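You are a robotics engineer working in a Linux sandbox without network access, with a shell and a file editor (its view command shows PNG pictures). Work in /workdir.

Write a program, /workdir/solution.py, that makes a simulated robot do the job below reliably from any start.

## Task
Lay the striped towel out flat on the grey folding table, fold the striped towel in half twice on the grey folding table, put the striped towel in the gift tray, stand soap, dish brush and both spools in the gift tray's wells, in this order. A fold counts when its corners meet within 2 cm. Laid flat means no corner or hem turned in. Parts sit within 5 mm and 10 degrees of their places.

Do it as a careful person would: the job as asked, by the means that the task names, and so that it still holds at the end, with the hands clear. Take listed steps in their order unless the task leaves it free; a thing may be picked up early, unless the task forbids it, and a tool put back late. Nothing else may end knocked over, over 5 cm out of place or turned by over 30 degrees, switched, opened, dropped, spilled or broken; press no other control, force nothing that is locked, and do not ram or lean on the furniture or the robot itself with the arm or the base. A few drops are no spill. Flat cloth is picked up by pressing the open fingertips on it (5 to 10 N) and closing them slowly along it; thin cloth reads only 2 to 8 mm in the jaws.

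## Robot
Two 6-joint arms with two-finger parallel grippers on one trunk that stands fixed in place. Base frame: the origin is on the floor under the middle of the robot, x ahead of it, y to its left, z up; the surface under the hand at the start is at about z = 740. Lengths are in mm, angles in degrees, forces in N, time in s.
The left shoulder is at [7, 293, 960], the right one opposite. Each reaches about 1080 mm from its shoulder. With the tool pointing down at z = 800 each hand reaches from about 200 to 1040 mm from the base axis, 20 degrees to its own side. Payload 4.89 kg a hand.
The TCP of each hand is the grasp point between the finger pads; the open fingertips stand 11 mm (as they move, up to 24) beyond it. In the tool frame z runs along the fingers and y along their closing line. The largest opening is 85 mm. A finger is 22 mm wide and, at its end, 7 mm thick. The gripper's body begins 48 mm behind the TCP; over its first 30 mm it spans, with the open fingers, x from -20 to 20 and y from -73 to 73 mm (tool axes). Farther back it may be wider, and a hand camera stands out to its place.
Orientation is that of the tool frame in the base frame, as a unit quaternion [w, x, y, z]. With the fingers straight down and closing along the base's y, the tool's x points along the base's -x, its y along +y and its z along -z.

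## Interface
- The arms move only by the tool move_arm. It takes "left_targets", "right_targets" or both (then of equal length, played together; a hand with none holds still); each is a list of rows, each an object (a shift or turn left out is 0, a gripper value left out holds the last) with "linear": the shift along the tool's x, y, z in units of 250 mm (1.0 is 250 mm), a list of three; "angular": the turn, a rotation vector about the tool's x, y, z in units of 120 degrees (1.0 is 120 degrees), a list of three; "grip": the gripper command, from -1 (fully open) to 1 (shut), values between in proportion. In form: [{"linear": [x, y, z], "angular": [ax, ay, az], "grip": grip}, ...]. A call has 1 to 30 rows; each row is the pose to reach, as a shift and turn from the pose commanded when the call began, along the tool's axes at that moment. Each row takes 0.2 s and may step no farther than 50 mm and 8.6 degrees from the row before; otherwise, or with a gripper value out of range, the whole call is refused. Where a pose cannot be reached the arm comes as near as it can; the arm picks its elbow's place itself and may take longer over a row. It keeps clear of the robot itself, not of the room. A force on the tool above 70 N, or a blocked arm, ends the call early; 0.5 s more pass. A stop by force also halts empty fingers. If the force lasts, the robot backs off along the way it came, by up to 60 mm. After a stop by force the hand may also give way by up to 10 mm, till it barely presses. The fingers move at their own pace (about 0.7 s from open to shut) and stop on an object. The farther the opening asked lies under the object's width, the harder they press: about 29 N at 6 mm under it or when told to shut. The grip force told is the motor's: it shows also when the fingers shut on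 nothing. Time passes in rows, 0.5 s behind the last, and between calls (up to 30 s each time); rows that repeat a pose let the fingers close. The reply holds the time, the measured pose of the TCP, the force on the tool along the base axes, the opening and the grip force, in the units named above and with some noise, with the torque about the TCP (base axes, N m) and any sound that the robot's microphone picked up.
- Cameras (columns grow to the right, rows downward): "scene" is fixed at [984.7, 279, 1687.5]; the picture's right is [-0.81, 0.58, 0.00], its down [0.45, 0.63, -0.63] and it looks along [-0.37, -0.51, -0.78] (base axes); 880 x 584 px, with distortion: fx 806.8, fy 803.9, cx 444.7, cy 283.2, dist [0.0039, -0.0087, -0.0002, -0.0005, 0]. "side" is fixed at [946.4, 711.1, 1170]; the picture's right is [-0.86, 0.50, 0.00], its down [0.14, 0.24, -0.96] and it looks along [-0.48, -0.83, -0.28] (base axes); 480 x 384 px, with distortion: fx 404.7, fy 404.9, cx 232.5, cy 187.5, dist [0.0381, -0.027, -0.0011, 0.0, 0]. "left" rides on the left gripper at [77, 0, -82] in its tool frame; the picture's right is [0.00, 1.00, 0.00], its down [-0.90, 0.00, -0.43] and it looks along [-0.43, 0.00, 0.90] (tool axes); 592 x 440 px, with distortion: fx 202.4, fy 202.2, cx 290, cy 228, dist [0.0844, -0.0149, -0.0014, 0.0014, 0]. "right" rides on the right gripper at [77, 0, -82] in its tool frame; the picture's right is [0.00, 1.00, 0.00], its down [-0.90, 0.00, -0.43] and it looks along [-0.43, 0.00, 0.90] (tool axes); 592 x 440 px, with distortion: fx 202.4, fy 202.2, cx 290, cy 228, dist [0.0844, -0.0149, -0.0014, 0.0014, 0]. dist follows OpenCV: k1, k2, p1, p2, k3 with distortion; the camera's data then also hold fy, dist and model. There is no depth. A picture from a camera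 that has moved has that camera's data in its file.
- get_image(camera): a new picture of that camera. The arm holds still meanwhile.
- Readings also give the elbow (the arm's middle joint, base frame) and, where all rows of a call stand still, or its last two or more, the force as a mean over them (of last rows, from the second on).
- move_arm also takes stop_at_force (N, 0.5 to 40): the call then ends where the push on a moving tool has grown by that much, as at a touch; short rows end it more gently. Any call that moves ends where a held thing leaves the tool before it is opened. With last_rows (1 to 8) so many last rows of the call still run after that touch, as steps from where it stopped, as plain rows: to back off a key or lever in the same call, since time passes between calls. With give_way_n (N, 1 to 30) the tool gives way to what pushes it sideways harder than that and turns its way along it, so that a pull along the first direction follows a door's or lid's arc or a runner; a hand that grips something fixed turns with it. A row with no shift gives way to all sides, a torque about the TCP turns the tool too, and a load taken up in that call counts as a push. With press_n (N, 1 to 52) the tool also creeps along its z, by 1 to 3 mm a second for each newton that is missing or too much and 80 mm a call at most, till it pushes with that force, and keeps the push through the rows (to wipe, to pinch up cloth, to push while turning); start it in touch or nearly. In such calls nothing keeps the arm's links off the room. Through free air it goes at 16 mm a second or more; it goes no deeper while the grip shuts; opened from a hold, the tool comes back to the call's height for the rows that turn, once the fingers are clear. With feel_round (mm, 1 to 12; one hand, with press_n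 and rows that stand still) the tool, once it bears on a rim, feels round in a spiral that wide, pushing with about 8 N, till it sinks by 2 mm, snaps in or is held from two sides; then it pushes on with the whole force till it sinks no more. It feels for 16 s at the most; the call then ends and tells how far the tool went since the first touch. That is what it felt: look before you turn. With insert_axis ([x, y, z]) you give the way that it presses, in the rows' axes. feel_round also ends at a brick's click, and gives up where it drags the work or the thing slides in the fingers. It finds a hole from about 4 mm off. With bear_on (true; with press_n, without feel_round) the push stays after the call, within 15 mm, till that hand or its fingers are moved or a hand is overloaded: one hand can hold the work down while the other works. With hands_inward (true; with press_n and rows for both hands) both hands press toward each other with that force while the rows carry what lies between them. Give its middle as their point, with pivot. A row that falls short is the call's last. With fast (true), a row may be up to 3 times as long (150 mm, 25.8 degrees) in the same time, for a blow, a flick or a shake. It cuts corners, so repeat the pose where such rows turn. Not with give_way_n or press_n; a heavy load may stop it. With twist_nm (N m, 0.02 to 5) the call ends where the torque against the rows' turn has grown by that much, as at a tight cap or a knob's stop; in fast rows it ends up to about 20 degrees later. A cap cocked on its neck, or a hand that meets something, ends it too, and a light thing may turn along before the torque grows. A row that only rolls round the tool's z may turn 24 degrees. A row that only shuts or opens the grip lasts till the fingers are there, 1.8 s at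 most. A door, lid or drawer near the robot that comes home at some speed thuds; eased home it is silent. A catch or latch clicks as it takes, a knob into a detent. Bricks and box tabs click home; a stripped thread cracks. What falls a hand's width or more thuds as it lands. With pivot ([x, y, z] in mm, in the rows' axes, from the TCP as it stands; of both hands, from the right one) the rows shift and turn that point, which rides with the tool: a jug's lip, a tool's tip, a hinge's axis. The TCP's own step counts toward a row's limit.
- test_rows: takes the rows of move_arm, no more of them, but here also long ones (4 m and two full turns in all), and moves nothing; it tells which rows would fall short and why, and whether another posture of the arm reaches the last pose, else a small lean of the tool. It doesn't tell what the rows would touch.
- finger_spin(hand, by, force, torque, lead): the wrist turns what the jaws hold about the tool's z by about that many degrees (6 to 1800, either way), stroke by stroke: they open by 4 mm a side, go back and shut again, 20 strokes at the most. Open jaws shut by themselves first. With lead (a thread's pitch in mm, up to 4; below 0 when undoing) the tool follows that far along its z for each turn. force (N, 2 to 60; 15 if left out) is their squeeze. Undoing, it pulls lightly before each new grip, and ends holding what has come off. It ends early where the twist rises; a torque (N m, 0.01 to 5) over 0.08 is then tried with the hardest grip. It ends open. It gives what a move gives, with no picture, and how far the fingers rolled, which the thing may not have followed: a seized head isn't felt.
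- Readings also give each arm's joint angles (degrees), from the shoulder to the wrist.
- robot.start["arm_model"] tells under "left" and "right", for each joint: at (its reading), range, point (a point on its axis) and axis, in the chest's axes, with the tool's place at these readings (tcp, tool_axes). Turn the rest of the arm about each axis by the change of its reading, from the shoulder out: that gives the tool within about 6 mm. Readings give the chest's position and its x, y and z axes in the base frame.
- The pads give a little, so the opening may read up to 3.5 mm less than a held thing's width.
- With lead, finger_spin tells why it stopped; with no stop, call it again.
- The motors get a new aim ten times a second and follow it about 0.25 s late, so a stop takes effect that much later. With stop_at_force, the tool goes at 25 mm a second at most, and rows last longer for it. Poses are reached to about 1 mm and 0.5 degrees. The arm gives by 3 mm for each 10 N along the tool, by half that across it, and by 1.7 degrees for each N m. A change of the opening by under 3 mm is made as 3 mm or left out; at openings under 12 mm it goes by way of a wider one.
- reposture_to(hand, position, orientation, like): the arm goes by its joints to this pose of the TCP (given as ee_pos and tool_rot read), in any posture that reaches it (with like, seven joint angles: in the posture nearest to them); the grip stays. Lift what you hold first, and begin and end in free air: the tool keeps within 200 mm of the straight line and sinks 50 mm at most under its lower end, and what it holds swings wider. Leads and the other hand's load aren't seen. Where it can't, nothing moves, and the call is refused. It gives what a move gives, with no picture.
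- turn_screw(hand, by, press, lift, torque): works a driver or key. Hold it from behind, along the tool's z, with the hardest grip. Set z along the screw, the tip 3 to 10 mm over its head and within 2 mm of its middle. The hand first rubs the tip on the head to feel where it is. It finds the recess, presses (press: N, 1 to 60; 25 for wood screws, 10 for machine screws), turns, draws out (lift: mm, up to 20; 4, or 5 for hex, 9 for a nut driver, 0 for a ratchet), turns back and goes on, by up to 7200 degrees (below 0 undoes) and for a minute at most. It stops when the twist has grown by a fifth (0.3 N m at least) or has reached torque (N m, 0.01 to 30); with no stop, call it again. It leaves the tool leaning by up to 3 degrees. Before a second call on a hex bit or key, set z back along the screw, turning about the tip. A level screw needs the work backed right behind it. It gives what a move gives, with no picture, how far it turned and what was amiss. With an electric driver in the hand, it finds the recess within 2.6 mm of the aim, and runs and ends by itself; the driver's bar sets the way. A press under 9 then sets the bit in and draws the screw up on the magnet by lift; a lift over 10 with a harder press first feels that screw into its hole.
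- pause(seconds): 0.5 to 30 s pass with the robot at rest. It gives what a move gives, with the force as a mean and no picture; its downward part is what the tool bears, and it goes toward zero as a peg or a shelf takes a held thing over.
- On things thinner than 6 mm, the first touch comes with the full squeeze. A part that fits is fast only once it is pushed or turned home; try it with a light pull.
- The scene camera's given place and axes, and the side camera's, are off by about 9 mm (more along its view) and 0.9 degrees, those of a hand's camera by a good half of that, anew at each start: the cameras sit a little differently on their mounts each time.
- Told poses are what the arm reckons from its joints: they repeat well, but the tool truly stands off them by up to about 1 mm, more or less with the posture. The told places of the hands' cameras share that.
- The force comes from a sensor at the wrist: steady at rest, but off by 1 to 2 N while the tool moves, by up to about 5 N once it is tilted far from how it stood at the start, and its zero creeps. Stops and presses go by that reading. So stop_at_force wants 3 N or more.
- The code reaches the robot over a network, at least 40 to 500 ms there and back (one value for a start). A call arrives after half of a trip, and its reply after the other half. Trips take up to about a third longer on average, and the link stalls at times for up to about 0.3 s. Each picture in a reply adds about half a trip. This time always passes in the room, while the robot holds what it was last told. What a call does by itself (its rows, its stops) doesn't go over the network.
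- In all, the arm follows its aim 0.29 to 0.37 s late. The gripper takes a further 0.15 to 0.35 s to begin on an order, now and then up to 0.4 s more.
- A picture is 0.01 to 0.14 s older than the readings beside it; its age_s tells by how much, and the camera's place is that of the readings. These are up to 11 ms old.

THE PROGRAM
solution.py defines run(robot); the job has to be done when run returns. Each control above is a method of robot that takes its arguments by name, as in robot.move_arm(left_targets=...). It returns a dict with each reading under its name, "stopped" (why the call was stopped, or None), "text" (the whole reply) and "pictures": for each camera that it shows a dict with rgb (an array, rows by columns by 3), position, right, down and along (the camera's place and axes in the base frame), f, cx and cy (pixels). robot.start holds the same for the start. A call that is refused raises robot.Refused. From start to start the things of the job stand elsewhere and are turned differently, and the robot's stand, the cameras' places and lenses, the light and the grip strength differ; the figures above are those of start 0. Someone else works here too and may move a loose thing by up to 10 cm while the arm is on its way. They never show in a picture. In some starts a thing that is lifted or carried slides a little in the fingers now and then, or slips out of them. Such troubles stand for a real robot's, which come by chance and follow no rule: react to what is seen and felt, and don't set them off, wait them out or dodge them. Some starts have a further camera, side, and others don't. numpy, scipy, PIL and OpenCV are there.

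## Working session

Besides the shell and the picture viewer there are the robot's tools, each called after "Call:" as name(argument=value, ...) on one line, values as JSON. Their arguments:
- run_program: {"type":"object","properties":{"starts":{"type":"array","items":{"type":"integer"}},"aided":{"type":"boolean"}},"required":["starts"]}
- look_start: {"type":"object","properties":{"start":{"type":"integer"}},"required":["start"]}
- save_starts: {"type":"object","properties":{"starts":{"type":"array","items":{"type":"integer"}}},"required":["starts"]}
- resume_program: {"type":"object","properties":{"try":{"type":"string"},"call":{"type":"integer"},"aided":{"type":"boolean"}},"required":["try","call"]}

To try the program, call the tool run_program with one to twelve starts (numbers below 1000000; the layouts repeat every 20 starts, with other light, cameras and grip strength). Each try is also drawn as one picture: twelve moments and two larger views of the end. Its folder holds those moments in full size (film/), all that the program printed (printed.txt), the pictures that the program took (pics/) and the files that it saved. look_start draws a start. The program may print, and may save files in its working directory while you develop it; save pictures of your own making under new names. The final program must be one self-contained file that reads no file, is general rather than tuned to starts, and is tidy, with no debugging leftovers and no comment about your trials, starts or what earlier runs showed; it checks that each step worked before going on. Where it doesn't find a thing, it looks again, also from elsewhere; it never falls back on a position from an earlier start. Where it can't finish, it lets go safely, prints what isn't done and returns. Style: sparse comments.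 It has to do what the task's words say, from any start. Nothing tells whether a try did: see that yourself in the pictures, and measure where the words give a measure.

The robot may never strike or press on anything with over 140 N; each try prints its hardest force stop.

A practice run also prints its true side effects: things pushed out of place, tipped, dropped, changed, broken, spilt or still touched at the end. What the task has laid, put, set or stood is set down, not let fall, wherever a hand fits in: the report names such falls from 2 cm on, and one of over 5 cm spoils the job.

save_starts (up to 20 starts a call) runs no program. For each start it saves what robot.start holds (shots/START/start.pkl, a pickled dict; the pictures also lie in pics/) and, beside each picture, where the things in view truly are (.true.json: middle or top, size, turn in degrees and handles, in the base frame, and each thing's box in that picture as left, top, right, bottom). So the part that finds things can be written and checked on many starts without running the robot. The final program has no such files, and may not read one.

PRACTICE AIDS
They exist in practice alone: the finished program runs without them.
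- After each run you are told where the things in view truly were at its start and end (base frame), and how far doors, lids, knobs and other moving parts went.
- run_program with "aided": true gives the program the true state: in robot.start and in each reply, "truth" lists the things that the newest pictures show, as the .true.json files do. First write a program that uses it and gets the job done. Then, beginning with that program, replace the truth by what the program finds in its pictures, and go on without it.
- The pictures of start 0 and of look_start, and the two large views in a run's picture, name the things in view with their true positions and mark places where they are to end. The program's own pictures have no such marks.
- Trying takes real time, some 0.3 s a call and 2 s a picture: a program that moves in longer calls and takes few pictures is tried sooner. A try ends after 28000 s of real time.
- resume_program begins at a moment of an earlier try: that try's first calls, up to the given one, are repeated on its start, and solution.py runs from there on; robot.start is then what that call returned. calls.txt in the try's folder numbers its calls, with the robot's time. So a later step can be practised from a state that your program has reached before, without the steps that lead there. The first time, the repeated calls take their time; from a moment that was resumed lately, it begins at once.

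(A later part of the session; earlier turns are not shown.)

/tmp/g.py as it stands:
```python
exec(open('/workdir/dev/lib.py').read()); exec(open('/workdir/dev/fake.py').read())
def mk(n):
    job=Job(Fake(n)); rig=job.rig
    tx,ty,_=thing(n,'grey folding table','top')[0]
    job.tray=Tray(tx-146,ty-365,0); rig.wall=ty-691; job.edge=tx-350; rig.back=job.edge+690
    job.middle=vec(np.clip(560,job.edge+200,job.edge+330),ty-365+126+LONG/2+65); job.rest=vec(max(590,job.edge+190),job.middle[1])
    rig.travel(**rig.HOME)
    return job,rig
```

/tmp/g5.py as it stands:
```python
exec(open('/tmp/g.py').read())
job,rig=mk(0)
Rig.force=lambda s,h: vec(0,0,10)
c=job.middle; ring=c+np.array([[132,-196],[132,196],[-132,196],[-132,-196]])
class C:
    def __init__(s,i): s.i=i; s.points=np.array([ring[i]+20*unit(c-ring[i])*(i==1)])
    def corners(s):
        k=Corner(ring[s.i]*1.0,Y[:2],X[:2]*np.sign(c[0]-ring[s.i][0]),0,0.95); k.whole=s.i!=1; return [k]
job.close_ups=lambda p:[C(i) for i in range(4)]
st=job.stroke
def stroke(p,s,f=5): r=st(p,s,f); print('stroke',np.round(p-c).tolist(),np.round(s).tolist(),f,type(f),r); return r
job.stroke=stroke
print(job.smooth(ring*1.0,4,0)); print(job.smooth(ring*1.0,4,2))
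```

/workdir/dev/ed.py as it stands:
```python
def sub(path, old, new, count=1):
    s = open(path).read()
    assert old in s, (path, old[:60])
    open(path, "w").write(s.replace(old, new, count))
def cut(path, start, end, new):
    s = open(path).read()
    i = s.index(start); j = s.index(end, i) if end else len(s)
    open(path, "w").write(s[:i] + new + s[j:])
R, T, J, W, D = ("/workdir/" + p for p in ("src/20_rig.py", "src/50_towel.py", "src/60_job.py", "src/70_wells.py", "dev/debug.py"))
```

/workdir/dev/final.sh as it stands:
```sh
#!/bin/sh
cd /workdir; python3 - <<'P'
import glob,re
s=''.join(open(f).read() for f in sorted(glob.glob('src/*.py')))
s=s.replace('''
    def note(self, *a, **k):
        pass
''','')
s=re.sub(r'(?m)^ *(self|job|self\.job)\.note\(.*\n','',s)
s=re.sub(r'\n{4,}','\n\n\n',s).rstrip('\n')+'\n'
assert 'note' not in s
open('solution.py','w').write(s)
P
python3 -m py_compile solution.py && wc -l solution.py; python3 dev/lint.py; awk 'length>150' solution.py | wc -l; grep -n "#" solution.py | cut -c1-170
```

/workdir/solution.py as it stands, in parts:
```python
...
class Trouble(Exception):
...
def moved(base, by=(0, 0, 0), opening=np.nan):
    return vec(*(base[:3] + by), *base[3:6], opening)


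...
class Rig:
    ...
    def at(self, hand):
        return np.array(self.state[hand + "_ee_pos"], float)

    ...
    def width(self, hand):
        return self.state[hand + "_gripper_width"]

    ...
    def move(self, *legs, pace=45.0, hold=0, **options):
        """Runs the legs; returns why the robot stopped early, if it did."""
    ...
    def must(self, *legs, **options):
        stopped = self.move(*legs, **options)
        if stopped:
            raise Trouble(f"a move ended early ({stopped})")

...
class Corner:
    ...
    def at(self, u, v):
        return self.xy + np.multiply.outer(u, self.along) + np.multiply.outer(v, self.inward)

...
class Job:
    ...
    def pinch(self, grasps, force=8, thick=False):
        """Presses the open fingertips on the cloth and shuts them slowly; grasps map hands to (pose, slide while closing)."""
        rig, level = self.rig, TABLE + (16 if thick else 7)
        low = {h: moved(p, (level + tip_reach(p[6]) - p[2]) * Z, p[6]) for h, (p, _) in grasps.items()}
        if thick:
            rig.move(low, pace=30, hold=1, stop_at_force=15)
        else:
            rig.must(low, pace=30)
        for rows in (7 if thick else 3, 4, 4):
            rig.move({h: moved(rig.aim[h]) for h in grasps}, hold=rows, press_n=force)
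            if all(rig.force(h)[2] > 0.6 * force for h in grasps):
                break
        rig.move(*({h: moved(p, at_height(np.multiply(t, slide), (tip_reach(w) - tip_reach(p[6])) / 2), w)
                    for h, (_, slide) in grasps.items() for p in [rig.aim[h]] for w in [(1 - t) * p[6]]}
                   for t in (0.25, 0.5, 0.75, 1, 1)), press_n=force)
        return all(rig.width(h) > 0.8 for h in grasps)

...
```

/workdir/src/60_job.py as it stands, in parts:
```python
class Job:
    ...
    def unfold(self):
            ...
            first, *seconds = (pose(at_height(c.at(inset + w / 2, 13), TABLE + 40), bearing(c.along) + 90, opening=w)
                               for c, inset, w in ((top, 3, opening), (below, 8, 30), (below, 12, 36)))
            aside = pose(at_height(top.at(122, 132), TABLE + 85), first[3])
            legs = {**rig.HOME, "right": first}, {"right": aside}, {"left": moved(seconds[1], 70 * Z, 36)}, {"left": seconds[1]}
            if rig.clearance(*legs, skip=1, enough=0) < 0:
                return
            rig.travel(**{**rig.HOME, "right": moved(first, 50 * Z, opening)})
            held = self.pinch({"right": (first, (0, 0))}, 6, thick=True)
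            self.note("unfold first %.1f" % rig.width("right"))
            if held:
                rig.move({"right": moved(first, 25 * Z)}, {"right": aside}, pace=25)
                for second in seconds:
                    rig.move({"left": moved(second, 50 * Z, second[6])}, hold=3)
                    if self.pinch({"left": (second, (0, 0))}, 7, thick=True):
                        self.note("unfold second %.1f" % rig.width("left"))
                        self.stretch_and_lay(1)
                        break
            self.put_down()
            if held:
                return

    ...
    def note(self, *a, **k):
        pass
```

View /tmp/o.png

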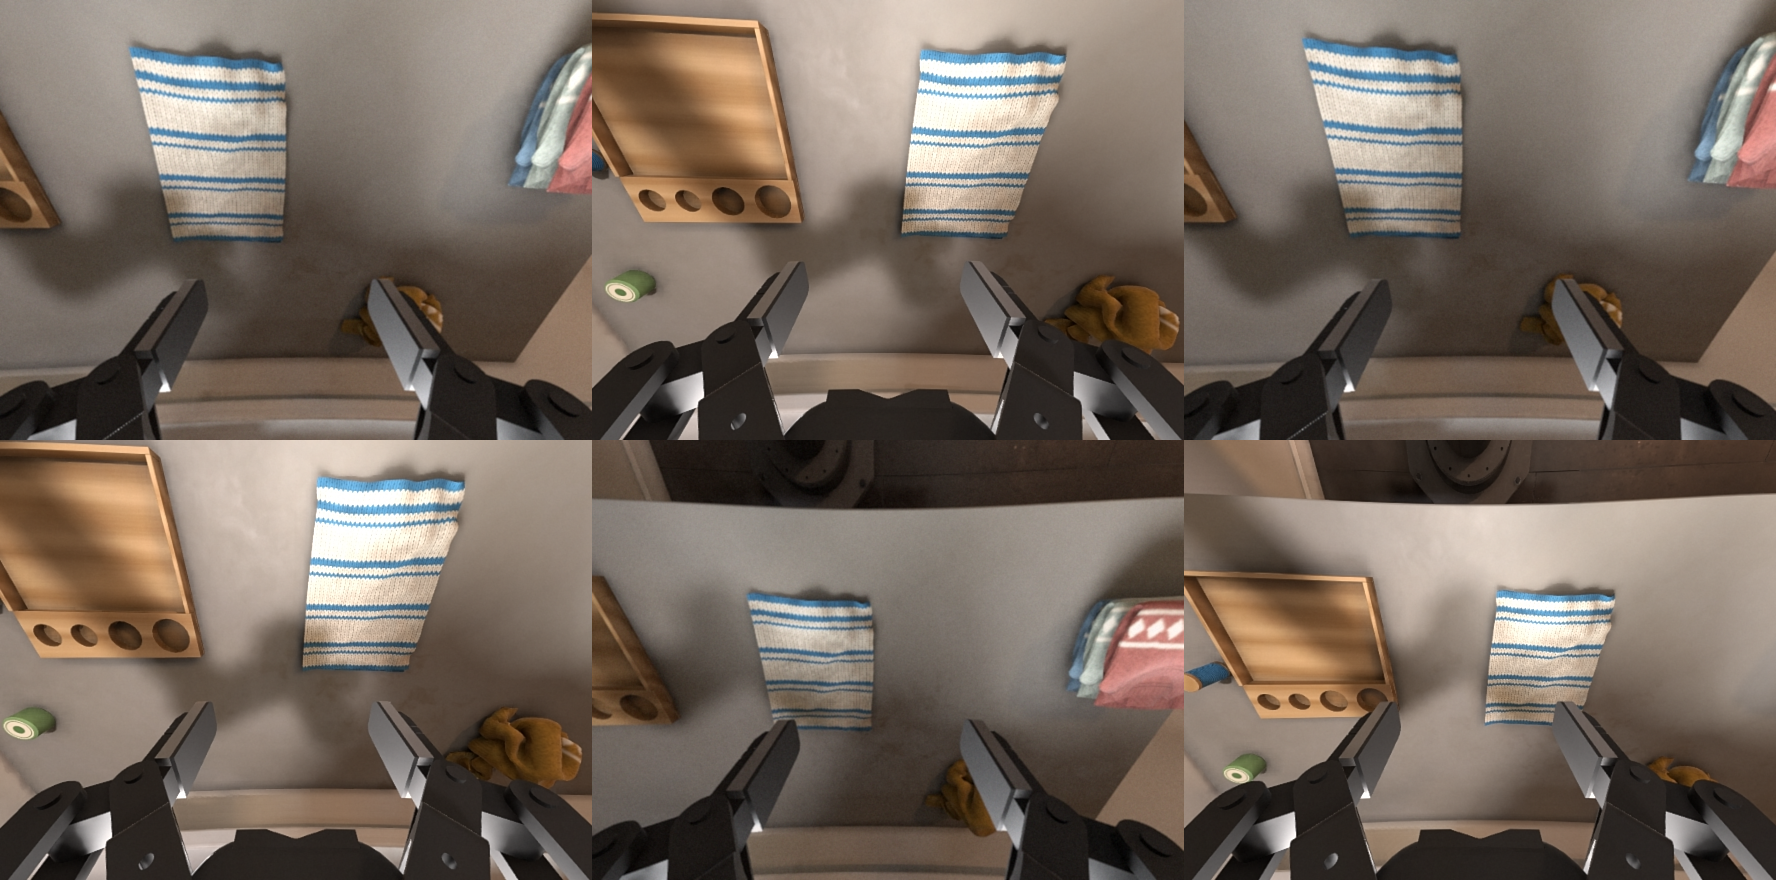

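```bash
cd /workdir; cat > /tmp/e.py <<'E'
exec(open('/workdir/dev/ed.py').read())
sub(J,'''            self.note("unfold first %.1f" % rig.width("right"))
            if held:
                rig.move({"right": moved(first, 25 * Z)}, {"right": aside}, pace=25)
                for second in seconds:
                    rig.move({"left": moved(second, 50 * Z, second[6])}, hold=3)
''','''            held = held and not rig.move({"right": moved(first, 25 * Z)}, {"right": aside}, pace=25)
            if held:
                for second in seconds:
                    rig.must({"left": moved(second, 50 * Z, second[6])}, hold=3)
''')
sub(J,'''            rig.move(low, pace=30, hold=1, stop_at_force=15)
''','''            rig.move(low, pace=30, hold=1, stop_at_force=15)
            if any(rig.at(h)[2] > p[2] + 28 for h, p in low.items()):
                raise Trouble("a hand met something on its way down to the towel")
''')
E
python3 /tmp/e.py; sh dev/final.sh >/dev/null; diff dev/final_085.py solution.py
python3 - <<'E'
import glob,collections
for d in sorted(glob.glob('runs/085_start*')):
    L=[l.split() for l in open(d+'/calls.txt') if l[0].isdigit()]
    t=[float(l[1]) for l in L]; D=[0]+[round(b-a,1) for a,b in zip(t,t[1:])]
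    out=[]
    for i in range(3,len(D)):
        if 6<D[i]<8.5 and L[i][3]=='move_arm':
            j=i-1
            while j>i-4 and D[j]<1.95 and L[j][3]=='move_arm': j-=1
            if 2.0<=D[j]<=2.75 and L[j-1][3]=='move_arm': out.append(D[j-1])
    print(d[-3:],len(out),sorted(out)[:6],'first',out[:2])
E
python3 /tmp/g4.py 2 2>&1 | grep -v fake | tail -8
```

```text
18c18
< PATIENCE = 2300  # seconds after which nothing is begun anew
---
> PATIENCE = 8000  # seconds after which nothing is begun anew
621a622
>         best.whole = self.value(self.blue, best.at(*np.mgrid[2:9, 2:7])).mean() > 0.15
963a965,966
>             if any(rig.at(h)[2] > p[2] + 28 for h, p in low.items()):
>                 raise Trouble("a hand met something on its way down to the towel")
1171a1175
>             held = held and not rig.move({"right": moved(first, 25 * Z)}, {"right": aside}, pace=25)
1173d1176
<                 rig.move({"right": moved(first, 25 * Z)}, {"right": aside}, pace=25)
1175c1178
<                     rig.move({"left": moved(second, 50 * Z, second[6])}, hold=3)
---
>                     rig.must({"left": moved(second, 50 * Z, second[6])}, hold=3)
1296c1299
<     def top_corner(self, guess, level, reach=30):
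---
>     def top_corner(self, guess, level, reach=30, insets=(0,)):
1300c1303,1304
<         corner = Cloth([view], guess.at(20, 40), 100, self.off_table, 1, level).top_corner(guess, reach)
---
>         cloth = Cloth([view], guess.at(20, 40), 100, self.off_table, 1, level)
>         corner = max((cloth.top_corner(guess.shifted(k * guess.inward), reach) for k in insets), key=lambda c: c.score)
1405,1406c1409,1410
<         corner = self.top_corner(pack.corner(1, 0).shifted(10 * pack.across), level, 18)
<         return corner.score > 0.85 - (slack - SLACK) / 30 and length(corner.overhang) < slack + 0.5
---
>         corner = self.top_corner(pack.corner(1, 0).shifted(10 * pack.across), level, 18, (0, 20))
>         return corner.whole and corner.score > 0.85 - (slack - SLACK) / 30 and length(corner.overhang) < slack + 0.5
100 1 [3.5] first [3.5]
101 0 [] first []
105 0 [] first []
106 2 [1.3, 5.6] first [5.6, 1.3]
107 1 [3.5] first [3.5]
108 9 [3.3, 3.3, 3.3, 3.7, 3.7, 3.7] first [3.7, 3.9]
109 5 [3.0, 3.4, 3.5, 4.3, 4.4] first [4.4, 4.3]
111 4 [1.6, 1.9, 3.7, 3.7] first [3.7, 3.7]
137 5 [2.3, 2.9, 2.9, 3.4, 3.4] first [2.3, 3.4]
138 1 [3.5] first [3.5]
0 338.0 -312.0  50/ 136 lean 0/ 136 lean 0/ 136 lean 0/unf |  50/ 136 lean 0/ 136 lean 0/ 136 lean 0/unf
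13 388.0 -362.0  50/ 136 lean 0/ 136 lean 0/ 136 lean 0/unf |  50/ 136 lean 0/ 136 lean 0/ 136 lean 0/unf
16 238.0 -262.0  50/ 136 lean 0/ 136 lean 0/ 136 lean 0/unf |  50/ 136 lean 0/ 136 lean 0/ 136 lean 0/unf
```

```bash
cd /workdir; python3 - <<'E'
import glob
for d in sorted(glob.glob('runs/085_start*')):
    L=[l.split() for l in open(d+'/calls.txt') if l[0].isdigit()]
    t=[float(l[1]) for l in L]; D=[0]+[round(b-a,1) for a,b in zip(t,t[1:])]
    i=next(i for i in range(15,len(L)) if all(l[3]=='move_arm' for l in L[i:i+6]))
    print(d[-3:],L[i][0],D[i:i+9])
E
cp solution.py dev/final_086.py; python3 /tmp/g5.py 2>&1 | tail -5; grep -n -E "note\(|open\(|truth|pickle|start [0-9]" solution.py; python3 -c "
import ast;ast.parse(open('solution.py').read());import solution;print(solution.run)"
```

```text
100 21 [3.5, 3.5, 3.1, 7.4, 4.4, 5.1, 3.0, 0.1, 2.1]
101 21 [4.7, 3.5, 2.4, 3.8, 4.6, 5.0, 3.0, 0.2, 2.8]
105 21 [4.8, 3.6, 2.6, 3.3, 4.7, 5.1, 3.4, 0.2, 2.9]
106 24 [5.2, 3.4, 2.3, 2.5, 2.7, 4.7, 4.9, 3.1, 0.1]
107 24 [3.3, 3.5, 2.4, 7.6, 4.7, 5.0, 3.2, 0.1, 3.1]
108 21 [4.3, 3.7, 2.7, 7.9, 4.8, 5.3, 3.3, 0.4, 3.5]
109 21 [4.6, 4.4, 2.4, 7.3, 2.3, 1.3, 3.5, 0.1, 0.2]
111 21 [4.5, 3.7, 2.7, 7.6, 4.9, 5.3, 4.1, 0.5, 4.3]
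137 21 [4.5, 3.4, 2.2, 3.7, 4.7, 4.9, 3.8, 0.1, 2.5]
138 21 [4.7, 3.5, 2.4, 8.0, 4.6, 5.0, 3.2, 0.2, 2.3]
(None, np.True_)
stroke [[105.0, 156.0], [-2.0, -3.0]] [[29.0, 43.0], [0.0, 0.0]] 4 <class 'int'> True
stroke [[125.0, 149.0], [44.0, -27.0]] [[8.0, 51.0], [0.0, 0.0]] 5 <class 'int'> True
stroke [[91.0, 171.0], [-42.0, 31.0]] [[45.0, 27.0], [0.0, 0.0]] 6 <class 'int'> True
(None, np.True_)
<function run at 0x7f78d2b1b240>
```

```bash
cd /workdir; cat /tmp/g4.py; ls dev | head -40
```

```text
exec(open('/tmp/g.py').read())
rng=np.random.default_rng(int(sys.argv[1])); done=set()
RealPack=Pack
def fakepack(mid,size,a=0):
    p=RealPack.__new__(RealPack); p.along,p.across=heading(90+a),heading(a); m=vec(mid@p.along,mid@p.across); p.size=vec(*size); p.low,p.high=m-p.size/2,m+p.size/2; p.middle=mid; p.slant=lambda:0; return p
class Cloth:
    def __init__(s,*a,**k): pass
    def top_corner(s,g,r): return Corner(g.xy,g.along,g.inward,0,0.95)
Rig.look=lambda s,h: object()
Fake.force=None
Rig.force=lambda s,h: vec(0,0,10)
Rig.width=lambda s,h: max(s.state[h+'_gripper_width'],4.5)
for n in (0,13,16):
  job,rig=mk(n); key=(job.edge,job.tray.place[1])
  if key in done: continue
  done.add(key); out=[]; notes=[]
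  job.note=lambda t,**k: notes.append(t.split('lean')[1] if 'flight' in t else t[9:]) if 'lean' in t else None
  def sp(near,level,seek=True):
      if not rig.look_at(at_height(near,level),[(h,290,0,(lean,0)) for lean in (0,-20) for h in HANDS[::-1]]): notes.append('NOVIEW')
      return fakepack(near+rng.uniform(-8,8,2)*seek,(196,263) if level==TABLE+5 else (196,112),rng.uniform(-4,4))
  job.see_pack=sp
  for k in range(2):
    try:
      rig.travel(**rig.HOME); notes.clear()
      c=job.middle+rng.uniform(-20,20,2); a=rng.uniform(-4,4)
      ring=c+np.array([[132,-196],[132,196],[-132,196],[-132,-196]])@turn(Z,a)[:2,:2].T
      if None in job.close_ups(ring): notes.append('NOCLOSE')
      for i,j in combinations(range(4),2):
          inner=ring+12*np.array([unit(c-p) for p in ring]); d=10*unit(ring[i]-ring[j])
          if not job.stroke(inner[[i,j]],[d,-d]): notes.append('NOSTROKE%d%d'%(i,j))
      pack=job.fold_across(job.fold_long(*job.plan_fold(ring)),99)
      job.carry_packet(pack); pack=sp(job.rest,750); job.neat(pack,752,9); job.carry_packet(pack,to_bay=True); pack=sp(job.tray.bay(),755,False); job.neat(pack,752,9)
      job.carry_packet(pack); pack=sp(job.rest,750)
      job.see_towel=lambda: None; Pack=lambda c: pack; sl=job.stretch_and_lay; job.stretch_and_lay=lambda s: notes.append('unf')
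      job.unfold(); job.stretch_and_lay=sl
      out.append('/'.join(notes))
    except Trouble as e: out.append('/'.join(notes)+' TROUBLE %s'%e)
  print(n,key[0],key[1],' | '.join(out))
build.sh
cal015.pkl
cal016.pkl
close019.pkl
core0.py
debug.py
dry.py
e1.py
e10.py
e11.py
e12.py
e13.py
e14.py
e15.py
e16.py
e17.py
e18.py
e19.py
e2.py
e20.py
e21.py
e22.py
e23.py
e24.py
e25.py
e26.py
e27.py
e28.py
e29.py
e3.py
e30.py
e4.py
e5.py
e6.py
e7.py
e8.py
e9.py
ed.py
f1.py
f2.py
```

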